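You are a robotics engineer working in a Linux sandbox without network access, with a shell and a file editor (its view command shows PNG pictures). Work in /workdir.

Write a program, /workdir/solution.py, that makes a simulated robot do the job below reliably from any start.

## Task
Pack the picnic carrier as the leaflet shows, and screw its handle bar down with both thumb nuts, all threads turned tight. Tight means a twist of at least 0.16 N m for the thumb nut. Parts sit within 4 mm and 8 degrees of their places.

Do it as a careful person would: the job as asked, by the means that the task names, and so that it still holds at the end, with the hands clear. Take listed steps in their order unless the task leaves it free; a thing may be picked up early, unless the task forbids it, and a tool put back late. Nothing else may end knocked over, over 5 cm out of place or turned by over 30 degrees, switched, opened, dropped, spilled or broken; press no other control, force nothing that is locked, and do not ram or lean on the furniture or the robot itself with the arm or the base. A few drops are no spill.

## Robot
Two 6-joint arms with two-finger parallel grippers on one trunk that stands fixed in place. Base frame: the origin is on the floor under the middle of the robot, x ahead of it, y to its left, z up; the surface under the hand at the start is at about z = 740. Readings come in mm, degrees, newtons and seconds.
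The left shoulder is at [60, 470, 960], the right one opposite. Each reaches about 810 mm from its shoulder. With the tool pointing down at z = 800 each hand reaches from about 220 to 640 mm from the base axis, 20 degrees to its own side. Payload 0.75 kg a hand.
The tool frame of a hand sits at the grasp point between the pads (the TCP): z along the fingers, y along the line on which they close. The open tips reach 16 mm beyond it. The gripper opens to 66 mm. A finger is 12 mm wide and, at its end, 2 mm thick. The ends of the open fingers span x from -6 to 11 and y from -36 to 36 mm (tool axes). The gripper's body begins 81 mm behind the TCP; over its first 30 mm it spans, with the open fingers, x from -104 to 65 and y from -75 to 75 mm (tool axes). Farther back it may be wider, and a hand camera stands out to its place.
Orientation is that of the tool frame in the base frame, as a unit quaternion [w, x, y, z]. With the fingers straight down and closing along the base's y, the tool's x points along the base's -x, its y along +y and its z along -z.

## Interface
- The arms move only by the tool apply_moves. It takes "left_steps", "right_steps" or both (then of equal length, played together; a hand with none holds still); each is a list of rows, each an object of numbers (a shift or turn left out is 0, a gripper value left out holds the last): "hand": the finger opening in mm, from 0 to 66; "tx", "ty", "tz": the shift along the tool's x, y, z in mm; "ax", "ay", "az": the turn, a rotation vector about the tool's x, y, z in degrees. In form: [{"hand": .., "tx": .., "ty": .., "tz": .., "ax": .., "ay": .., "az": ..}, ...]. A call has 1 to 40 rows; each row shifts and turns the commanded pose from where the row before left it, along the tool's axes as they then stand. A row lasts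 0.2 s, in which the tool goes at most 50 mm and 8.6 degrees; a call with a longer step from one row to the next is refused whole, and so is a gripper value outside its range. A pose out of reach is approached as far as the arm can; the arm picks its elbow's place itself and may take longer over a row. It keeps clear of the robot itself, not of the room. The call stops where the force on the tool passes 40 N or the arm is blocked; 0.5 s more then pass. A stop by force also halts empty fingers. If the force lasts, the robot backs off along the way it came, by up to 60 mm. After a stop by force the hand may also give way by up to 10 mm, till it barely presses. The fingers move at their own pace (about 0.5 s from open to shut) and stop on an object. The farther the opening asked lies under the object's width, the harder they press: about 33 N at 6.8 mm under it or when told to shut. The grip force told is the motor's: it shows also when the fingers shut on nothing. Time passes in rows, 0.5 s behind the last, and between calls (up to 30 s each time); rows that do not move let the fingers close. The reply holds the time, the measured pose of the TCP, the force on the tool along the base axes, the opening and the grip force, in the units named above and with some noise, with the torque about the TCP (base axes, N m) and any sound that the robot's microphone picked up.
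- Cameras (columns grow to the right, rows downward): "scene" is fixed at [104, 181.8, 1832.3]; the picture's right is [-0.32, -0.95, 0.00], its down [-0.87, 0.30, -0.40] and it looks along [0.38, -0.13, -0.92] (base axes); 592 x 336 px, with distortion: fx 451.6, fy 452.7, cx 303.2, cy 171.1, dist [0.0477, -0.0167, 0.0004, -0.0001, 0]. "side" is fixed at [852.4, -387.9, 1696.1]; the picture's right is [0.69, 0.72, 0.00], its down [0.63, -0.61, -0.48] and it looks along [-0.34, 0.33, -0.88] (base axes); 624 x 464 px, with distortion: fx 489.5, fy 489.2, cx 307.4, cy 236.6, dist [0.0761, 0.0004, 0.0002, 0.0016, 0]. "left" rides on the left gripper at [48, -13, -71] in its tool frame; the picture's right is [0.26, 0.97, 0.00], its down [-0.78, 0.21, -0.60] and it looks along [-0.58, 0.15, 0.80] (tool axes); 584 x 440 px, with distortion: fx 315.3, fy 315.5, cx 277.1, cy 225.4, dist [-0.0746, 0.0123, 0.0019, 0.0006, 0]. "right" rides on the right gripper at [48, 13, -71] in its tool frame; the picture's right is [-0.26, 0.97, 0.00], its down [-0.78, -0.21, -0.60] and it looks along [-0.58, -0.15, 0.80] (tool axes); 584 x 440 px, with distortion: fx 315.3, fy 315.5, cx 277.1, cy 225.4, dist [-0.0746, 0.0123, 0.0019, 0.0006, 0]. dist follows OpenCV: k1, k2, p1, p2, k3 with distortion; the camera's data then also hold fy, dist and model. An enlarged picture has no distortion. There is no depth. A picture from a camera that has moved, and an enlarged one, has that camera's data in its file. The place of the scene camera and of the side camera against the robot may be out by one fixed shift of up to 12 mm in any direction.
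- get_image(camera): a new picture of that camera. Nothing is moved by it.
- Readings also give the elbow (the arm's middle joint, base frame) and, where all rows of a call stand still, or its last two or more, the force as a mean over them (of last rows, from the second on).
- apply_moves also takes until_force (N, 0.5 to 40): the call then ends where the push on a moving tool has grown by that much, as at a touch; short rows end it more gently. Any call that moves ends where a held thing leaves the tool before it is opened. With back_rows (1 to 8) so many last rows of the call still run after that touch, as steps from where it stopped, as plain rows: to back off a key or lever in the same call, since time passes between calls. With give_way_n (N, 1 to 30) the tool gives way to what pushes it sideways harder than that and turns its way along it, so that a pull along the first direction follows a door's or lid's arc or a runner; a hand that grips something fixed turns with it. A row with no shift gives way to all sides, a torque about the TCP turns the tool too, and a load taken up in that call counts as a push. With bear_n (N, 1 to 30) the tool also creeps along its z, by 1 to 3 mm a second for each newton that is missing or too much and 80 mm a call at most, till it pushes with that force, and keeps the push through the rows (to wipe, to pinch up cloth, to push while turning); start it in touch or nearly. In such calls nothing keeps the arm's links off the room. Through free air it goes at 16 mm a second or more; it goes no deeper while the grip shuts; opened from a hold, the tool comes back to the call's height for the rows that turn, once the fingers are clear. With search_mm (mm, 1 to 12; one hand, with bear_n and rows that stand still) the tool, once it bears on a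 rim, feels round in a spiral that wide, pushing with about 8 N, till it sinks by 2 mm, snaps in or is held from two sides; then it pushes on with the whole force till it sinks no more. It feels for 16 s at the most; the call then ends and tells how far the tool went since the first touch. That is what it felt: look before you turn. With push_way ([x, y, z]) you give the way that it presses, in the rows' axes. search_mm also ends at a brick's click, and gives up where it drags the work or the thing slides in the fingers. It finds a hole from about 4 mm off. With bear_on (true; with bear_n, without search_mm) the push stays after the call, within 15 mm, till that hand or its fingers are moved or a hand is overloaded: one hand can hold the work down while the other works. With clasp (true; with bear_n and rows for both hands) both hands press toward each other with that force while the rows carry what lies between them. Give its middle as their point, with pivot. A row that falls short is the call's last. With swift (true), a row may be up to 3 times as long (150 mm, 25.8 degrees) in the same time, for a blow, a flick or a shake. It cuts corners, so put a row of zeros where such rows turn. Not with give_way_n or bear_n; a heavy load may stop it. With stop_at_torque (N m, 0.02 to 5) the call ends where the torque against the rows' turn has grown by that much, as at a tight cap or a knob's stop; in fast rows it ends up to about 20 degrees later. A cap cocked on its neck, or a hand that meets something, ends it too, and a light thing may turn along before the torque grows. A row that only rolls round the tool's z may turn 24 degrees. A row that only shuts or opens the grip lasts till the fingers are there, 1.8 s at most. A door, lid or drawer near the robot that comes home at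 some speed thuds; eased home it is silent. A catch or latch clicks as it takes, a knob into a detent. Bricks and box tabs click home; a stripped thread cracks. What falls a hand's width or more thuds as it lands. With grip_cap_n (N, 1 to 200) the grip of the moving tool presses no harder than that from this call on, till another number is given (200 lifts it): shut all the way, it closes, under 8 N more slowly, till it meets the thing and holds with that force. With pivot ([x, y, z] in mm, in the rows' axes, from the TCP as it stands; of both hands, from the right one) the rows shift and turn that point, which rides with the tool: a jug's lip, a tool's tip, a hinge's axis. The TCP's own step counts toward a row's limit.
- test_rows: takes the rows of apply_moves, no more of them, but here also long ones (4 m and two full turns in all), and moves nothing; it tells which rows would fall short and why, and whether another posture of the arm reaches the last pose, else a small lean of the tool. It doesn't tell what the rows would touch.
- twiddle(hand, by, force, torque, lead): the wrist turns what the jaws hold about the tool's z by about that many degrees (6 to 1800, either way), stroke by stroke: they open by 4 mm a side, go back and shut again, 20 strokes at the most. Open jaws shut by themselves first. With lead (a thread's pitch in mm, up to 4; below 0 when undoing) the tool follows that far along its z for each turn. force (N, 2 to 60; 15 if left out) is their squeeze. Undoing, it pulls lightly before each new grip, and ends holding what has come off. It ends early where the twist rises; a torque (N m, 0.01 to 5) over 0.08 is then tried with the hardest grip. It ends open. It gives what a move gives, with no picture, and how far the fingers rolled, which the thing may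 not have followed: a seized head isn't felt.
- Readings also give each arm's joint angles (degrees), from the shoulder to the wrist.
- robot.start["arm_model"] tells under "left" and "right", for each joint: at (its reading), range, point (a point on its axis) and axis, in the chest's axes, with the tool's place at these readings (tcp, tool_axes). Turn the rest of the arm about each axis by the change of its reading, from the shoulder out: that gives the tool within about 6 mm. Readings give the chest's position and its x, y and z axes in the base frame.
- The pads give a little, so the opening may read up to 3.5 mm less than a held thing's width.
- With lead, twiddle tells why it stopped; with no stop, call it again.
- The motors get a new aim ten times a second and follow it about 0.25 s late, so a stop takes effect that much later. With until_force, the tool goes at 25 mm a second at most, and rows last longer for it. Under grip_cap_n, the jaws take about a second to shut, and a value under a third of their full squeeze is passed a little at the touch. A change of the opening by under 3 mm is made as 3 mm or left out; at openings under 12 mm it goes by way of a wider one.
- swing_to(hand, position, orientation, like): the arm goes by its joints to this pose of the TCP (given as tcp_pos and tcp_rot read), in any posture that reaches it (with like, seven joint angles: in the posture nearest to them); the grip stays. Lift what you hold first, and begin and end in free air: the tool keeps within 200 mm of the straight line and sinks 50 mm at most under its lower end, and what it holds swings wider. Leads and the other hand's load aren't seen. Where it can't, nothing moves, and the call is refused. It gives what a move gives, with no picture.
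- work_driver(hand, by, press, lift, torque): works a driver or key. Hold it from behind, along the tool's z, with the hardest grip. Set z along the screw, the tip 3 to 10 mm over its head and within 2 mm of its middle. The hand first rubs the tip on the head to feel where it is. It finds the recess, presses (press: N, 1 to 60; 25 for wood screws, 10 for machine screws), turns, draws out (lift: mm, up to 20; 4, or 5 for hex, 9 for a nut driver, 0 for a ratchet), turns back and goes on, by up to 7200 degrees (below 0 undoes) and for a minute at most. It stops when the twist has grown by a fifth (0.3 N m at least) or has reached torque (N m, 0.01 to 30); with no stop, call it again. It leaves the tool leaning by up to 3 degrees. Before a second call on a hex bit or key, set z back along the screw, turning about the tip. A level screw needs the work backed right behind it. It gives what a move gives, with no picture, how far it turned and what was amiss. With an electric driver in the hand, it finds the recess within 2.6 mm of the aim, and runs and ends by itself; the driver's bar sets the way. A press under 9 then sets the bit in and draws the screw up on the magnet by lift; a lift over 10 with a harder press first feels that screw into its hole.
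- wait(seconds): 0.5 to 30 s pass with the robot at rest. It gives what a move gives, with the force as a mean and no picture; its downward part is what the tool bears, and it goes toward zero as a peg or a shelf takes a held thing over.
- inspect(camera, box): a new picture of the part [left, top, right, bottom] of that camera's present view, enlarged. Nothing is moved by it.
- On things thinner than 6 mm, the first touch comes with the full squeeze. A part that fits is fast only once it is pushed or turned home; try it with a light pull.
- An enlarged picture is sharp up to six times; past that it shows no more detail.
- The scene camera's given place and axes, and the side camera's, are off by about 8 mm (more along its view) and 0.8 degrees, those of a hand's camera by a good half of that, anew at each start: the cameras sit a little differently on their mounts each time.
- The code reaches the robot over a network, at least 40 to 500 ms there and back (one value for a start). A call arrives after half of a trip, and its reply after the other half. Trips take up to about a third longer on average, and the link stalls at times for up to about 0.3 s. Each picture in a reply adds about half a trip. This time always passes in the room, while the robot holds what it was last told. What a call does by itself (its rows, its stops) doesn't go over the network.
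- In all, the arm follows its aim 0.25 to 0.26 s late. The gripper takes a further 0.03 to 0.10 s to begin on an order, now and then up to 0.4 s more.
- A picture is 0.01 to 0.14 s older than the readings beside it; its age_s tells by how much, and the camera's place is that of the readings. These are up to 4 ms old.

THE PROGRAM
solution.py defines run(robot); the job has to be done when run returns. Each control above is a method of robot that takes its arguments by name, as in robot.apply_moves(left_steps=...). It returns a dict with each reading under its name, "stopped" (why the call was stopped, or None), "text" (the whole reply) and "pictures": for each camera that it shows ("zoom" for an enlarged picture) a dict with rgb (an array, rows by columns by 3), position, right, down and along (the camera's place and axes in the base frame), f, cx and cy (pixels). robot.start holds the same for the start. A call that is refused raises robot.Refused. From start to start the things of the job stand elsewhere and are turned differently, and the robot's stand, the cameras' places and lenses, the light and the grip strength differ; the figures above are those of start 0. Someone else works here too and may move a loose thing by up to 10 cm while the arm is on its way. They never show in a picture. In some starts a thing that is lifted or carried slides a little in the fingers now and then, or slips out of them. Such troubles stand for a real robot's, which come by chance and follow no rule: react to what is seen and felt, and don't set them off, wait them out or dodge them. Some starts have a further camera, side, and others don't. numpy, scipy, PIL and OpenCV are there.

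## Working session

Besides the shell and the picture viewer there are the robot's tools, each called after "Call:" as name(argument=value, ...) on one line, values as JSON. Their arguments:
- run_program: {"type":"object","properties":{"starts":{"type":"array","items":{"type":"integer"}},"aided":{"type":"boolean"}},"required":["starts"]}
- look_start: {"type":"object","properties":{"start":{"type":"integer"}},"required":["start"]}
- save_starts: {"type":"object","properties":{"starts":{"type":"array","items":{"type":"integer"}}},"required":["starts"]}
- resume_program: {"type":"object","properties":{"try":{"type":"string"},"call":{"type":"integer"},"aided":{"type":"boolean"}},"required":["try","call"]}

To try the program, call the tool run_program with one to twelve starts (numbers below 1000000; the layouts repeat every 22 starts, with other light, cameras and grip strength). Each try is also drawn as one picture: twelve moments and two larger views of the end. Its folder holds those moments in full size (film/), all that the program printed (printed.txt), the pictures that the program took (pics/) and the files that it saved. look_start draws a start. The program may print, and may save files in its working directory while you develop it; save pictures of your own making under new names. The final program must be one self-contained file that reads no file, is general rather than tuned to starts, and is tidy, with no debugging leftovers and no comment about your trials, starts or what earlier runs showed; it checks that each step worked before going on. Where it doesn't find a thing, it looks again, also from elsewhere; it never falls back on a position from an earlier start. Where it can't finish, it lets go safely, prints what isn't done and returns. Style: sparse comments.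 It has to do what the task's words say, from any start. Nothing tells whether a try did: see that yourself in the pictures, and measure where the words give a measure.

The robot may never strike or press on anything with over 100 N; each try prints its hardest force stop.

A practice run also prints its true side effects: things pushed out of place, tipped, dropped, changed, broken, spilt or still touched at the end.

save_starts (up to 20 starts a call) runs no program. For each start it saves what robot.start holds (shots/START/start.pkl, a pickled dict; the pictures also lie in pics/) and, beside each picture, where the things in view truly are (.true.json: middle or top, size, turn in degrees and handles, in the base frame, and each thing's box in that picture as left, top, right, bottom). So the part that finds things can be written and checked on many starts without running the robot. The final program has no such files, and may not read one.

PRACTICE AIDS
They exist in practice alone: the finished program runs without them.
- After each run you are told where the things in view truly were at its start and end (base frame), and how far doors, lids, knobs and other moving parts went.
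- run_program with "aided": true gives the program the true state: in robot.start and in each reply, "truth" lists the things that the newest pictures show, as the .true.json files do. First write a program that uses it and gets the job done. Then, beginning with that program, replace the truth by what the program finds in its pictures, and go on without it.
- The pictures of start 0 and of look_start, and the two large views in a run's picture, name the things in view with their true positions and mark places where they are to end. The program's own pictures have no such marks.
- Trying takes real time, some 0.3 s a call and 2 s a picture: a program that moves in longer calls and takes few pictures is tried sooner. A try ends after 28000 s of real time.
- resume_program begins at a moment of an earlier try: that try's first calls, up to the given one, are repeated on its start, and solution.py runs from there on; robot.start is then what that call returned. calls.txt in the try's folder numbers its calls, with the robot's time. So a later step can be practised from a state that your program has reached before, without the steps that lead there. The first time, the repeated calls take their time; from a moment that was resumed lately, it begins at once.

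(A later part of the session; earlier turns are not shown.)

View /tmp/m.png

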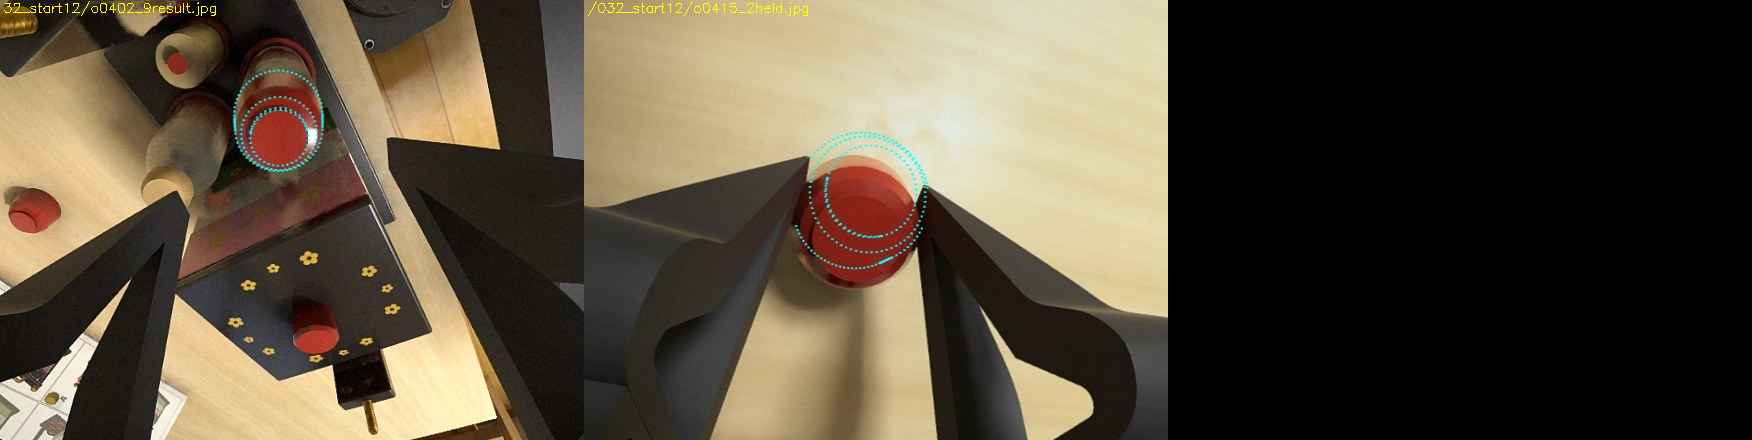

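```bash
cd /workdir && wc -l src/*.py dev/*.py && cat build.sh && cat src/a_geom.py src/b_parts.py
```

```text
   172 src/a_geom.py
   154 src/b_parts.py
   142 src/c_vision.py
   122 src/c_wfinder.py
   212 src/d_arm.py
   107 src/e_calib.py
   303 src/f_plan.py
   336 src/g_cell.py
   344 src/h_job.py
   167 dev/a_geom.py
    29 dev/acc.py
     8 dev/b1.py
   127 dev/bundle.py
    18 dev/c1.py
    38 dev/c2.py
    12 dev/c3.py
    18 dev/c4.py
    27 dev/dry.py
     5 dev/ed.py
     8 dev/f0.py
     4 dev/f1.py
    63 dev/f2.py
     8 dev/g1.py
    45 dev/g2.py
    15 dev/hl.py
    31 dev/j1.py
    29 dev/k1.py
    13 dev/k2.py
    13 dev/k3.py
    34 dev/k4.py
    24 dev/k5.py
    25 dev/k6.py
    35 dev/labx.py
    11 dev/lg.py
    32 dev/m1.py
    17 dev/m2.py
    71 dev/main.py
    18 dev/mkstate.py
    17 dev/mv.py
    27 dev/off.py
    16 dev/p1.py
    13 dev/p2.py
     9 dev/rec.py
    27 dev/rect.py
    24 dev/sp.py
     2 dev/state.py
    20 dev/t1.py
     9 dev/t2.py
    17 dev/tc.py
    19 dev/tg.py
    19 dev/tn.py
   127 dev/tools.py
    11 dev/tv.py
    21 dev/tw.py
    14 dev/tx.py
    16 dev/ty.py
    14 dev/tz.py
    23 dev/x1.py
    21 dev/x2.py
    32 dev/x3.py
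    19 dev/x4.py
    45 dev/xlib.py
    24 dev/y1.py
    27 dev/y2.py
    14 dev/y3.py
    13 dev/y4.py
    53 dev/y5.py
    16 dev/y6.py
    33 dev/y7.py
    19 dev/y8.py
    12 dev/y9.py
    11 dev/z1.py
  3621 total
#!/bin/sh
# usage: build.sh dev [checkpoint.pkl] [extra.py] | build.sh
cd /workdir
if [ -n "$1" ]; then
  cat src/[a-y]_*.py dev/main.py $3 > solution.py
  [ -n "$2" ] && [ "$2" != - ] && python3 -c "import sys,zlib,base64;print('STATE=%r'%base64.b64encode(zlib.compress(open('$2','rb').read())))" >> solution.py
else cat src/[a-z]_*.py | grep -v '#D$' > solution.py; fi
python3 -c "import ast;ast.parse(open('solution.py').read())"
"""Pack the picnic carrier and screw its handle bar down."""
import collections
import copy
import functools
import itertools

import cv2
import numpy as np
from scipy.linalg import block_diag
from scipy.ndimage import gaussian_filter1d, maximum_filter
from scipy.spatial import ConvexHull, cKDTree
from scipy.spatial.transform import Rotation

X, Y, Z = np.eye(3)
norm = np.linalg.norm


def turn(v):
    return Rotation.from_rotvec(np.radians(v)).as_matrix()


def turn_of(R):
    return np.degrees(Rotation.from_matrix(R).as_rotvec())


def pose(p=(0, 0, 0), R=None):
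    T = np.eye(4)
    T[:3, 3] = p
    if R is not None:
        T[:3, :3] = R
    return T


def level(p, yaw=0.0):
    return pose(p, turn(Z * yaw))


def inv(T):
    return pose(-T[:3, :3].T @ T[:3, 3], T[:3, :3].T)


def put(T, P):
    return np.asarray(P, float) @ T[:3, :3].T + T[:3, 3]


def shifted(T, d):
    return pose(T[:3, 3] + d, T[:3, :3])


def nudged(T, x):
    """T shifted by x[:3] and turned about its own origin by x[3:], in the parent's axes."""
    return pose(T[:3, 3] + x[:3], turn(x[3:]) @ T[:3, :3])


def offset(A, B):
    """The nudge that takes B to A."""
    return np.concatenate([A[..., :3, 3] - B[:3, 3], turn_of(A[..., :3, :3] @ B[:3, :3].T)], -1)


def yaw_of(T):
    return np.degrees(np.arctan2(T[1, 0] - T[0, 1], T[0, 0] + T[1, 1]))


def tilt_of(T):
    return np.degrees(np.arccos(np.clip(T[2, 2], -1, 1)))


def wrap(a, period=360.0):
    return (a + period / 2) % period - period / 2


def unit(v):
    return v / (norm(v, axis=-1, keepdims=True) + 1e-12)


class Block:
    """A convex solid."""

    def __init__(self, corners):
        self.corners = np.array(corners, float)
        hull = ConvexHull(self.corners)
        eq = hull.equations
        self.planes = eq[np.unique(eq.round(4), axis=0, return_index=True)[1]]
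        self.sides = []
        for f, others in enumerate(hull.neighbors):
            for g in others:
                if g > f and eq[f, :3] @ eq[g, :3] < 0.9999:
                    i, j = sorted(set(hull.simplices[f]) & set(hull.simplices[g]))
                    self.sides.append((i, j, eq[f, :3], eq[g, :3]))
        self.sides.sort(key=lambda side: side[:2])

    def edges(self, eye, step):
        for i, j, m, n in self.sides:
            a, b = self.corners[i], self.corners[j]
            facing = (m @ (eye - a) > 0, n @ (eye - a) > 0)
            if any(facing):
                count = max(1, int(norm(b - a) / step))
                s = (np.arange(count)[:, None] + 0.5) / count
                yield a + s * (b - a), np.tile(unit(b - a), (count, 1)), not all(facing)

    def span(self, P, D, margin):
        """Where the rays (P, D) enter and leave this solid grown by margin."""
        height = P @ self.planes[:, :3].T + self.planes[:, 3] - margin
        rate = D @ self.planes[:, :3].T
        t = -height / np.where(np.abs(rate) < 1e-9, 1e-9, rate)
        return np.where(rate <= -1e-9, t, 0).max(1).clip(0), np.where(rate > -1e-9, t, np.inf).min(1)

    def hit(self, P, D, margin):
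        enter, leave = self.span(P, D, margin)
        return np.where(enter < leave, enter, np.inf)


def box(x0, x1, y0, y1, z0, z1):
    return Block(list(itertools.product((x0, x1), (y0, y1), (z0, z1))))


class Lathe:
    """A surface of revolution: a profile of (radius, height), run with the solid to its left."""

    def __init__(self, profile, at=None):
        self.profile = np.array(profile, float)
        self.at = np.eye(4) if at is None else at
        self.back = inv(self.at)
        run = unit(np.diff(self.profile, axis=0))
        self.normals = np.c_[run[:, 1], -run[:, 0]]
        self.corners = put(self.at, [(r * np.cos(a), r * np.sin(a), z) for r, z in self.profile
                                     for a in np.arange(16) * np.pi / 8])

    def edges(self, eye, step):
        e, R = put(self.back, eye), self.at[:3, :3]
        reach, bearing = np.hypot(e[0], e[1]), np.arctan2(e[1], e[0])
        for k, (r, z) in enumerate(self.profile):
            pair = self.normals[[k - 1, k % len(self.normals)]]
            if r < 0.1 or k == len(self.normals):
                continue
            count = max(10, int(2 * np.pi * r / step))
            a = bearing + (np.arange(count) + 0.5) * 2 * np.pi / count
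            facing = pair[:, :1] * (reach * np.cos(a - bearing) - r) + pair[:, 1:] * (e[2] - z) > 0
            P = np.c_[r * np.cos(a), r * np.sin(a), np.full(count, z)]
            T = np.c_[-np.sin(a), np.cos(a), np.zeros(count)]
            rim = facing[0] != facing[1]
            yield put(self.at, P[rim]), T[rim] @ R.T, True
            if pair[0] @ pair[1] < 0.85:
                yield put(self.at, P[facing.all(0)]), T[facing.all(0)] @ R.T, False
        for (r0, z0), (r1, z1), (nr, nz) in zip(self.profile, self.profile[1:], self.normals):
            c = (nr * r0 - nz * (e[2] - z0)) / (nr * reach + 1e-12)
            if nr < 0.05 or abs(c) >= 1:
                continue
            count = max(1, int(np.hypot(r1 - r0, z1 - z0) / step))
            s = (np.arange(count)[:, None] + 0.5) / count
            for a in (bearing + np.arccos(c), bearing - np.arccos(c)):
                p = put(self.at, [r0 * np.cos(a), r0 * np.sin(a), z0])
                q = put(self.at, [r1 * np.cos(a), r1 * np.sin(a), z1])
                yield p + s * (q - p), np.tile(unit(q - p), (count, 1)), True

    def hit(self, P, D, margin):
        P, D = put(self.back, P), D @ self.at[:3, :3]
        nr, nz = self.normals.T
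        (r0, z0), (r1, z1) = ((e + margin * self.normals).T for e in (self.profile[:-1], self.profile[1:]))
        z1 = np.where(np.abs(z1 - z0) < 1e-3, z0 - 1e-3 * nz, z1)
        slope = (r1 - r0) / (z1 - z0)
        u, v = r0 + slope * (P[:, 2:] - z0), slope * D[:, 2:]
        a = (D[:, :2] ** 2).sum(1, keepdims=True) - v * v
        b = (P[:, :2] * D[:, :2]).sum(1, keepdims=True) - u * v
        c = (P[:, :2] ** 2).sum(1, keepdims=True) - u * u
        root = np.sqrt(np.maximum(b * b - a * c, 0))
        best = np.full(len(P), np.inf)
        for t in ((-b + root) / (a + 1e-12), (-b - root) / (a + 1e-12)):
            z = P[:, 2:] + t * D[:, 2:]
            good = (root > 0) & (t > 0) & ((z - z0) * (z - z1) <= 0)
            best = np.minimum(best, np.where(good, t, np.inf).min(1))
        return best


TABLE = 740.0
DESK = np.array([[200.0, -640.0], [800.0, 700.0]])
ON_TABLE = np.array([15, 15, 0.6, 0.15, 0.15, 8])
SQUARE, POST, POST_TOP, STUD_TOP, BASE = -47.15, 119.3, 172.4, 192.0, 12.0


class Shape:
    """Solids that move as one. Glossy sides mirror what they stand on, so edges at the heights in `mute` are not used."""

    def __init__(self, solids, mute=(), period=0):
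        self.solids, self.mute, self.period = solids, mute, period
        self.corners = np.vstack([solid.corners for solid in solids])

    def edges(self, eye, step):
        out = []
        for k, solid in enumerate(self.solids):
            for P, D, rim in solid.edges(eye, step):
                out.append(np.c_[P, D, np.full(len(P), rim), np.full(len(P), k)])
        out = np.vstack(out)
        for k, z in self.mute:
            out = out[~(np.isin(out[:, 7], k) & (np.abs(out[:, 2] - z) < 0.1))]
        return out[:, :3], out[:, 3:6], out[:, 6] > 0

    def hit(self, P, D, margin):
        return np.min([solid.hit(P, D, margin) for solid in self.solids], 0)


class Group:
    """Several shapes, each at its pose."""

    def __init__(self, members):
        self.members = members

    def edges(self, eye, step):
        found = [(T, *shape.edges(put(inv(T), eye), step)) for shape, T in self.members]
        return (np.vstack([put(T, P) for T, P, _, _ in found]), np.vstack([D @ T[:3, :3].T for T, _, D, _ in found]),
                np.concatenate([rim for *_, rim in found]))

    def hit(self, P, D, margin):
        return np.min([shape.hit(put(inv(T), P), D @ T[:3, :3], margin) for shape, T in self.members], 0)


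def walls(x, outer, inner, z0, z1):
    return [box(x - outer, x + outer, inner, outer, z0, z1), box(x - outer, x + outer, -outer, -inner, z0, z1),
            box(x - outer, x - inner, -inner, inner, z0, z1), box(x + inner, x + outer, -inner, inner, z0, z1)]


def ring(x, y, inner, outer, z0, z1):
    return Lathe([(inner, z0), (outer, z0), (outer, z1), (inner, z1), (inner, z0)], pose((x, y, 0)))


def frame_shape():
    solids = [box(-127, 127, -68, 68, 0, BASE)] + walls(SQUARE, 55.25, 50, BASE, 18.2)
    solids += [ring(47, y, 22.9, 27.25, BASE, 29.3) for y in (33.06, -33.06)] + [ring(91, 0, 14.65, 18.4, BASE, 29.3)]
    for x in (POST, -POST):
        stud = [(0, POST_TOP), (2.9, POST_TOP), (2.9, STUD_TOP - 0.8), (2.1, STUD_TOP), (0, STUD_TOP)]
        solids += [box(x - 5.4, x + 5.4, -17.7, 17.7, BASE, POST_TOP), Lathe(stud, pose((x, 0, 0)))]
    return Shape(solids, [(0, 0), (range(1, 12), BASE), ((9, 11), POST_TOP)], 360)


def bar_shape():
    solids = [box(-131.15, 131.15, -17.8, 17.8, 0, 10.5), Lathe([(5.4, -40), (5.4, 40)], pose((0, 0, 43.3), turn(Y * 90)))]
    for side in (1, -1):
        solids += [ring(side * POST, 0, 3.6, 3.7, 10.5, 10.52),
                   Lathe([(0, 10.5), (7.8, 10.5), (7.8, 13.6), (5.4, 13.6), (5.4, 33)], pose((side * 50.15, 0, 0)))]
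    return Shape(solids, [((3, 5), 10.5)], 180)


@functools.lru_cache(None)
def finger_shape(gap):
    rows = [(16, -1.7, 8.3, -0.1, 1.7), (-29, -17.6, 17.3, 4.4, 21.8), (-43, -23, 25, 5.5, 25), (-56, -29, 28, 6, 26),
            (-66, -24, 24, 6, 26)]
    return Shape([Block([(x, side * (gap / 2 + y), z) for z, x0, x1, y0, y1 in part for x in (x0, x1) for y in (y0, y1)])
                  for part in (rows[:2], rows[1:]) for side in (1, -1)])


class Tips(Shape):
    """The outline of the fingers' ends."""

    def __init__(self, gap):
        super().__init__(finger_shape(gap).solids[:2])

    def edges(self, eye, step):
        P, D, rim = super().edges(eye, step)
        keep = rim & (P[:, 2] > -12)
        return P[keep], D[keep], rim[keep]


SHAPES = {
    'frame': frame_shape(),
    'tier': Shape(walls(0, 54.93, 50.17, 4.6, 46) + [box(-50.17, 50.17, -50.17, 50.17, 4.6, 8.2)], period=90),
    'divider': Shape([box(-48.86, 48.86, -1.94, 1.94, 0, 31), box(-1.94, 1.94, -48.86, 48.86, 0, 31)], [((0, 1), 0)], 90),
    'lid': Shape([box(-54.9, 54.9, -54.9, 54.9, 4, 10), Lathe([(0, 10), (10.7, 10), (12.07, 26.7), (10.6, 29), (0, 29)])],
                 [(1, 10)], 90),
    'shaker': Shape([Lathe([(0, 0), (14.06, 0), (14.06, 69.7), (12.6, 71.5), (0, 71.5)]),
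                     Lathe([(0, 71.5), (3.7, 71.5), (4.9, 80), (0, 80)])]),
    'flask': Shape([Lathe([(0, 0), (20.5, 0), (22, 2), (22, 74.6), (19.07, 85.5), (12.4, 94.3), (12.4, 106), (0, 106)]),
                    Lathe([(0, 106), (12.75, 106), (12.75, 112.6), (10.6, 116), (0, 116)])]),
    'cup': Shape([Lathe([(0, 0), (21.54, 0), (19.05, 19.8), (16, 25), (12, 26), (12, 29), (0, 29)])]),
    'bar': bar_shape(),
    'nut': Shape([Lathe([(0, 0), (9.5, 0), (9.5, 4.9), (13.5, 4.9), (13.5, 14.9), (12.5, 16), (0, 16)])]),
    'leaflet': Shape([Block([(y + d, x, z) for x in (-210, 210) for y, z in ((-96.5, 0), (56.5, 265)) for d in (0, 1)])],
                     period=360),
}


def circle(r, z, count, x=0.0, y=0.0):
    return [(x + r * np.cos(a), y + r * np.sin(a), z) for a in np.arange(count) * 2 * np.pi / count]


def square(half, z, x=0.0):
    return [(x + a, b, z) for t in (-0.55 * half, 0.55 * half) for a, b in ((half, t), (-half, t), (t, half), (t, -half))]


# Log brightness, red over green and blue over green, against the table's wood, and how much each varies; also in glare.
WOOD = np.array([5.0, 0.16, -0.3])
COLOURS = {
    'red': [((-0.75, 0.78, 0.03), (0.4, 0.32, 0.17)), ((-0.3, 0.3, 0.2), (0.3, 0.15, 0.12))],
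    'black': [((-1.25, -0.04, 0.16), (0.45, 0.13, 0.16)), ((-0.5, -0.12, 0.27), (0.35, 0.08, 0.09)),
              ((-0.3, -0.24, 0.48), (0.25, 0.07, 0.1))],
    'green': [((-0.35, -0.42, -0.26), (0.5, 0.15, 0.3))], 'pink': [((-0.05, 0.27, 0.33), (0.45, 0.17, 0.11))],
    'white': [((0.35, -0.13, 0.22), (0.35, 0.08, 0.1))], 'gold': [((-0.85, 0.15, -0.9), (0.4, 0.1, 0.33))],
    'grey': [((-0.43, 0, 0.02), (0.22, 0.07, 0.1))], 'cork': [((-0.05, 0.05, -0.11), (0.2, 0.05, 0.07))],
    'straw': [((-0.2, 0.03, -0.13), (0.28, 0.06, 0.09))], 'paper': [((0.15, -0.08, 0.17), (0.35, 0.08, 0.1))],
}

MARKS = {
    'frame': {'red': square(52.6, 18.2, SQUARE) + circle(25, 29.3, 4, 47, 33) + circle(25, 29.3, 4, 47, -33),
              'black': circle(30, BASE, 4, SQUARE) + [(x, y, BASE) for x in (-115, -50, 15, 105) for y in (-62, 62)]},
    'divider': {'red': circle(15, 31, 4) + circle(30, 31, 4) + circle(44, 31, 4)},
    'lid': {'black': circle(24, 10, 6) + square(49, 10), 'red': circle(5, 29, 3)},
    'shaker': {'red': circle(1.5, 80, 3), 'straw': circle(10, 45, 4) + circle(10, 71.5, 4)},
    'flask': {'grey': circle(16, 30, 4) + circle(18, 70, 4), 'cork': circle(6, 116, 3)},
    'cup': {'red': circle(7, 29, 3) + circle(17.6, 22.6, 6)},
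    'bar': {'black': [(x, y, 10.5) for x in (-110, -75, 75, 110) for y in (-10, 10)], 'gold': [(x, 0, 47) for x in (-30, 0, 30)]},
    'nut': {'gold': circle(8, 16, 5)},
    'leaflet': {'paper': [(-97 + 153 * s, x, 265 * s) for s in (0.03, 0.3, 0.6, 0.85) for x in (-203, -105, 105, 203)]},
    **{colour + ' tier': {colour: square(52.5, 46) + square(35, 8.2)} for colour in ('green', 'white', 'pink')},
}

# The leaflet's steps: the parts and their seats in the frame's axes.
STEPS = [('green tier', [(SQUARE, 0, 14.7)]), ('divider', [(SQUARE, 0, 23.0)]), ('white tier', [(SQUARE, 0, 57.0)]),
         ('pink tier', [(SQUARE, 0, 99.1)]), ('lid', [(SQUARE, 0, 141.2)]), ('shaker', [(91, 0, 14.0)]),
         ('flask', [(47, 33.06, 14.0), (47, -33.06, 14.0)]), ('cup', [(47, 33.06, 110.0), (47, -33.06, 110.0)]),
         ('bar', [(0, 0, POST_TOP)]), ('nut', [(POST, 0, POST_TOP + 10.5), (-POST, 0, POST_TOP + 10.5)])]

# How far above its seat a part enters and is let go, and its wiggle on the way in, in mm and degrees.
Fitting = collections.namedtuple('Fitting', 'depth early sway twist')
FITS = {'tier': Fitting(4.2, 0, 0.8, 0.8), 'divider': Fitting(38, 0, 0.5, 0), 'lid': Fitting(4, 0, 0.8, 0.8),
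        'shaker': Fitting(15.3, 7, 1.0, 0), 'flask': Fitting(15.3, 0, 0.8, 0), 'cup': Fitting(19, 0, 0, 0),
        'bar': Fitting(19.6, 0, 0, 1.3), 'nut': Fitting(9.1, 4, 0, 0)}
RELEASE, REGRIP = 9, 5
```

```bash
cd /workdir && cat src/c_vision.py src/c_wfinder.py
```

```text
class View:
    """A picture, its lens, its camera's pose T and the bodies (shape, pose, margin) known to stand in it."""

    def __init__(self, picture, T=None, bodies=()):
        u, _, v = np.linalg.svd(np.c_[picture['right'], picture['down'], picture['along']])
        self.told = pose(picture['position'], u @ v)
        self.T, self.bodies = self.told if T is None else T, list(bodies)
        self.rgb = picture['rgb'].astype(np.float32)
        self.size = np.array(self.rgb.shape[1::-1])
        self.f = np.array([picture['f'], picture.get('fy', picture['f'])])
        self.middle, self.lens = np.array([picture['cx'], picture['cy']]), picture.get('dist', np.zeros(5))

    def pixels(self, P):
        Q = put(inv(self.T), P)
        x, y = (Q[..., k] / np.maximum(Q[..., 2], 1.0) for k in (0, 1))
        k1, k2, p1, p2 = self.lens[:4]
        r = np.minimum(x * x + y * y, 2.5)
        k = 1 + k1 * r + k2 * r * r
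        bent = np.stack([x * k + 2 * p1 * x * y + p2 * (r + 2 * x * x), y * k + p1 * (r + 2 * y * y) + 2 * p2 * x * y], -1)
        return self.middle + self.f * bent

    def inside(self, uv, border=3):
        return ((uv > border) & (uv < self.size - 1 - border)).all(-1)

    def box_round(self, P):
        """A part of the picture, in its own proportions, that holds the points."""
        uv = self.pixels(P)
        size = self.size * np.clip((np.ptp(uv, axis=0) / self.size).max(), 1 / 6, 1)
        corner = np.clip((uv.min(0) + uv.max(0) - size) / 2, 0, self.size - size)
        return np.r_[corner, corner + size]

    def colours(self, uv):
        uv = np.float32(uv)
        return cv2.remap(self.rgb, uv[..., 0], uv[..., 1], cv2.INTER_LINEAR, borderMode=cv2.BORDER_REPLICATE)

    def unhidden(self, P, bodies):
        eye, clear = self.T[:3, 3], np.ones(len(P), bool)
        D, far = unit(eye - P), norm(eye - P, axis=1)
        for shape, T, margin in bodies:
            if clear.any():
                clear[clear] = shape.hit(put(inv(T), (P + 0.3 * D)[clear]), D[clear] @ T[:3, :3], margin) > far[clear]
        return clear

    def outline(self, shape, T, spacing=4.0):
        """Points and directions, in the shape's axes, of the edges that would show."""
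        eye = put(inv(T), self.T[:3, 3])
        P, D, rim = shape.edges(eye, max(0.8, spacing * norm(eye) / self.f[0]))
        keep = self.inside(self.pixels(put(T, P)))
        keep[keep] = self.unhidden(put(T, P[keep]), [(shape, T, -0.15)] + self.bodies)
        return P[keep], D[keep], rim[keep]

    def across(self, T, P, D):
        uv = self.pixels(put(T, P))
        along = unit(self.pixels(put(T, P + 0.05 * D)) - uv)
        return uv, np.c_[-along[:, 1], along[:, 0]]

    def slopes(self, uv, n, reach):
        """The colour's rate of change on lines across the edges, every half pixel."""
        s, along = np.arange(-reach, reach + 0.01, 0.5), np.c_[n[:, 1], -n[:, 0]]
        line = sum(self.colours((uv + k * along)[:, None] + s[:, None] * n[:, None]) for k in (-1.5, 0, 1.5)) / 3
        return s, 2 * norm(gaussian_filter1d(line, 1.4, axis=1, order=1), axis=2)

    def nearest_edges(self, uv, n, reach):
        s, g = self.slopes(uv, n, reach + 2)
        mid = g[:, 1:-1]
        merit = np.where((mid > g[:, 2:]) & (mid >= g[:, :-2]), mid / (mid + 10), 0) * np.exp(-1.28 * (s[1:-1] / reach) ** 2)
        i, k = np.arange(len(g)), merit.argmax(1)
        a, b, c = g[i, k], g[i, k + 1], g[i, k + 2]
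        return s[k + 1] + 0.25 * (a - c) / np.minimum(a - 2 * b + c, -1e-6), np.where(merit[i, k] > 0, b * b / (b * b + 64), 0)

    def rates(self, T, P, uv, n):
        """How the edges move across themselves as T is nudged."""
        W = put(T, P)
        moves = list(np.eye(3)) + [np.cross(axis, W - T[:3, 3]) * np.pi / 180 for axis in np.eye(3)]
        return np.array([((self.pixels(W + 1e-3 * d) - uv) * n).sum(1) * 1e3 for d in moves]).T


def photograph(robot, camera, box=None):
    if box is None:
        return View(robot.get_image(camera=camera)['pictures'][camera])
    return View(robot.inspect(camera=camera, box=[int(b) for b in box])['pictures']['zoom'])


WIDE = (16, 12, 8, 6, 4, 3, 2, 2, 2)


class Fit:
    """A pose found by laying a shape's edges on those of one or more pictures."""

    def __init__(self, sights, T, doubt, prior=None, reaches=(8, 6, 4, 3, 2, 2)):
        prior = T if prior is None else prior
        trust = np.diag(1 / np.square(doubt)) if np.ndim(doubt) == 1 else np.linalg.inv(doubt)
        self.T, self.score, self.count, self.information, self.spread = T, 0.0, 0, np.zeros((6, 6)), np.full(6, 99.0)
        for k, reach in enumerate(reaches):
            if k % 3 == 0:
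                edges = [(view, *view.outline(shape, T)[:2]) for view, shape in sights]
                edges = [e for e in edges if len(e[1])]
            if sum(len(e[1]) for e in edges) < 10:
                return
            found = []
            for view, P, D in edges:
                uv, n = view.across(T, P, D)
                found.append(np.c_[view.rates(T, P, uv, n), np.transpose(view.nearest_edges(uv, n, reach))])
            found = np.vstack(found)
            J, miss, strength, x = found[:, :6], found[:, 6], found[:, 7], np.zeros(6)
            for _ in range(4):
                w = 0.2 * strength / (1 + ((miss - J @ x) / (reach / 4)) ** 2) ** 2
                self.information = J.T @ (J * w[:, None])
                x = np.linalg.solve(self.information + trust, J.T @ (w * miss) - trust @ offset(T, prior))
            T = nudged(T, x)
        self.T, self.count = T, len(miss)
        self.score = float(np.mean(strength * np.exp(-((miss - J @ x) ** 2))))
        self.spread = np.sqrt(np.diag(np.linalg.inv(self.information + trust)))


def slide(view, shape, T, radius, axes, count=1):
    """The best shifts of T within the radius (mm) in the plane of two axes."""
    P, D, _ = view.outline(shape, T, 6)
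    if len(P) < 10:
        return []
    uv, n = view.across(T, P, D)
    rate = view.rates(T, P, uv, n)[:, :3] @ np.transpose(axes)
    step = max(1.5 / np.percentile(norm(rate, axis=1), 90), radius / 40)
    s = np.arange(-(radius // step), radius // step + 1) * step
    grid = np.stack(np.meshgrid(s, s), -1)
    moved = rate @ grid.reshape(-1, 2).T
    where, g = view.slopes(uv, n, np.ceil(np.abs(moved).max()) + 1)
    g = gaussian_filter1d(g / (g + 10), 2, axis=1)
    merit = np.take_along_axis(g, np.round(2 * (moved - where[0])).astype(int), 1).mean(0).reshape(grid.shape[:2])
    merit *= 1 - 0.1 * (norm(grid, axis=2) / radius) ** 2
    peaks = np.argwhere(merit == maximum_filter(merit, 5))
    peaks = sorted(peaks, key=lambda p: -merit[p[0], p[1]])[:count]
    return [(merit[i, j], shifted(T, grid[i, j] @ axes)) for i, j in peaks]


def locate(view, shape, T, radius, doubt, yaws=(0,), axes=(X, Y), tries=2):
    """The best fit near T."""
    starts = [s for yaw in yaws for s in slide(view, shape, nudged(T, np.r_[0, 0, 0, Z * yaw]), radius, np.array(axes), tries)]
    starts = [s[1] for s in sorted(starts, key=lambda s: -s[0])[:tries]] or [T]
    return max((Fit([(view, shape)], start, doubt) for start in starts), key=lambda fit: fit.score)


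def mosaic(wide, views):
    """Enlarged parts of a wide view as one view, exposed alike."""
    whole, f = copy.copy(views[0]), views[0].f[0]
    whole.middle = np.max([view.middle * f / view.f for view in views], 0)
    whole.size = (whole.middle + np.max([(view.size - view.middle) * f / view.f for view in views], 0)).astype(int) - 1
    whole.rgb = np.zeros((*whole.size[::-1], 3), np.float32)
    for view in views:
        k, uv = f / view.f[0], np.mgrid[0.1:0.9:20j, 0.1:0.9:20j].T * view.size
        rays = put(wide.T, 1e3 * np.dstack([(uv - view.middle) / view.f, np.ones((20, 20))]))
        gain = np.float32(np.median((wide.colours(wide.pixels(rays)) + 1) / (view.colours(uv) + 1), (0, 1)))
        cv2.warpAffine(view.rgb * gain, np.c_[k * np.eye(2), whole.middle - k * view.middle], tuple(whole.size), whole.rgb,
                       borderMode=cv2.BORDER_TRANSPARENT)
    return whole


def grid(low, high, step):
    """Points on the table."""
    return np.mgrid[low[0]:high[0]:step, low[1]:high[1]:step, TABLE:TABLE + 1].reshape(3, -1).T


def tones(rgb):
    L = np.log(rgb + 8)
    return np.stack([L.mean(-1), L[..., 0] - L[..., 1], L[..., 2] - L[..., 1]], -1)


def sample(image, uv, outside):
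    u, v = np.moveaxis(np.round(uv).astype(int), -1, 0)
    inside = (u >= 0) & (u < image.shape[1]) & (v >= 0) & (v < image.shape[0])
    return np.where(inside, image[v * inside, u * inside], outside)


class Finder:
    """Looks for things in a view by their colours and edges."""

    def __init__(self, view):
        self.view, self.maps = view, {}
        P = grid(*DESK, 10)
        P = P[view.inside(view.pixels(P))]
        u, v = view.pixels(P[view.unhidden(P, view.bodies)]).astype(int).T
        seen = tones(view.rgb[v, u])
        self.wood = np.median(np.vstack([WOOD] * 5 + [seen[(np.abs(seen - WOOD) < [0.7, 0.15, 0.2]).all(1)]]), 0)

    def likeness(self, colour, rgb):
        seen = tones(rgb) - np.float32(self.wood)
        return np.max([weight * np.exp(-0.25 * (((seen - middle) / spread) ** 2).sum(-1))
                       for weight, (middle, spread) in zip((1, 0.7, 0.7), np.float32(COLOURS[colour]))], 0)

    def paint(self, thing, T):
        """How well the colours agree with the thing standing at T."""
        agree = []
        for colour, P in thing.marks.items():
            P = put(T, P)
            P = P[self.view.inside(self.view.pixels(P))]
            P = P[self.view.unhidden(P, self.view.bodies)]
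            if len(P):
                agree.append(self.likeness(colour, self.view.colours(self.view.pixels(P)[None])[0]).mean())
        return np.mean(agree) if agree else 0.0

    def map(self, key, slack):
        """Where a colour, or an edge across one of six directions, shows within slack pixels."""
        if (key, slack) not in self.maps:
            rgb = cv2.GaussianBlur(self.view.rgb, None, 0.9)
            if key in COLOURS:
                merit = self.likeness(key, rgb)
            else:
                gy, gx = np.gradient(rgb, axis=(0, 1))
                c, s = np.float32([np.cos(key * np.pi / 6), np.sin(key * np.pi / 6)])
                merit = np.maximum(norm(c * gx + s * gy, axis=2) - norm(c * gy - s * gx, axis=2), 0)
                merit /= merit + 6
            self.maps[key, slack] = cv2.GaussianBlur(cv2.dilate(merit, np.ones((2 * slack + 1,) * 2)), None, 0.3 + slack / 2)
        return self.maps[key, slack]

    def candidates(self, thing, low, high, yaws):
        view, radius = self.view, thing.radius
        step = np.clip(radius / 12, 2.5, 9)
        spots = grid(low, high, step)
        spots = spots[view.inside(view.pixels(spots), -0.1 * view.size[0])]
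        if not len(spots):
            return []
        slack = int(round(0.6 * step * view.f[0] / np.median(norm(spots - view.T[:3, 3], axis=1))))
        found = []
        for yaw in yaws:
            R = spin(2, float(yaw))
            paint = np.mean([sample(self.map(colour, slack), view.pixels(spots[:, None] + P @ R.T), 0.4).mean(1)
                             for colour, P in thing.marks.items()], 0)
            found.append(np.c_[spots, np.full(len(spots), yaw), paint][paint > 0.45])
        found = np.vstack(found)
        found = found[found[:, 4] > 0.7 * found[:, 4].max(initial=0)]
        cells = np.unique(np.c_[found[:, :2] // 90, found[:, 3]], axis=0, return_inverse=True)[1].ravel()
        for cell in range(cells.max(initial=-1) + 1):
            rows = found[cells == cell]
            T = level(rows[:, :3].mean(0), rows[0, 3])
            P, D, _ = thing.shape.edges(put(inv(T), view.T[:3, 3]), max(radius / 8, 4))
            keep = view.unhidden(put(T, P), [(thing.shape, T, -0.15)])
            n = view.across(T, P[keep], D[keep])[1]
            ways = np.round(np.arctan2(n[:, 1], n[:, 0]) * 6 / np.pi).astype(int) % 6
            uv = view.pixels(rows[:, None, :3] + P[keep] @ T[:3, :3].T)
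            found[cells == cell, 4] *= sum(sample(self.map(k, slack), uv[:, ways == k], 0.3).sum(1) for k in range(6)) / max(len(n), 1)
        best = []
        while len(found) and len(best) < 6:
            row = found[found[:, 4].argmax()]
            best.append(level(row[:3], row[3]))
            found = found[(norm(found[:, :2] - row[:2], axis=1) > radius / 2) | (np.abs(wrap(found[:, 3] - row[3])) > 30)]
        return best

    def rate(self, thing, fit, expected=False):
        """Give the fit its merit. Where the thing is expected, its edges count even in poor light."""
        bare = copy.copy(self.view)
        bare.bodies, bare.size = [], bare.size * 10
        fit.shown = fit.count / max(len(bare.outline(thing.shape, fit.T)[0]), 1)
        fit.merit = fit.score * max(self.paint(thing, fit.T), 0.5 * expected) * min(fit.shown / 0.6, 1)
        return fit

    def find(self, thing, low, high, doubt, yaws=None, allowed=lambda T: True):
        """The best fit of the thing standing upright on the table, or None."""
        if yaws is None:
            yaws = np.arange(0, thing.shape.period or 1, 6 if thing.shape.period == 90 else 4)
        fits = [self.rate(thing, Fit([(self.view, thing.shape)], T, doubt, None, WIDE))
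                for T in self.candidates(thing, low, high, yaws)]
        return max((fit for fit in fits if fit.merit > 0.2 and allowed(fit.T)), key=lambda fit: fit.merit, default=None)
```

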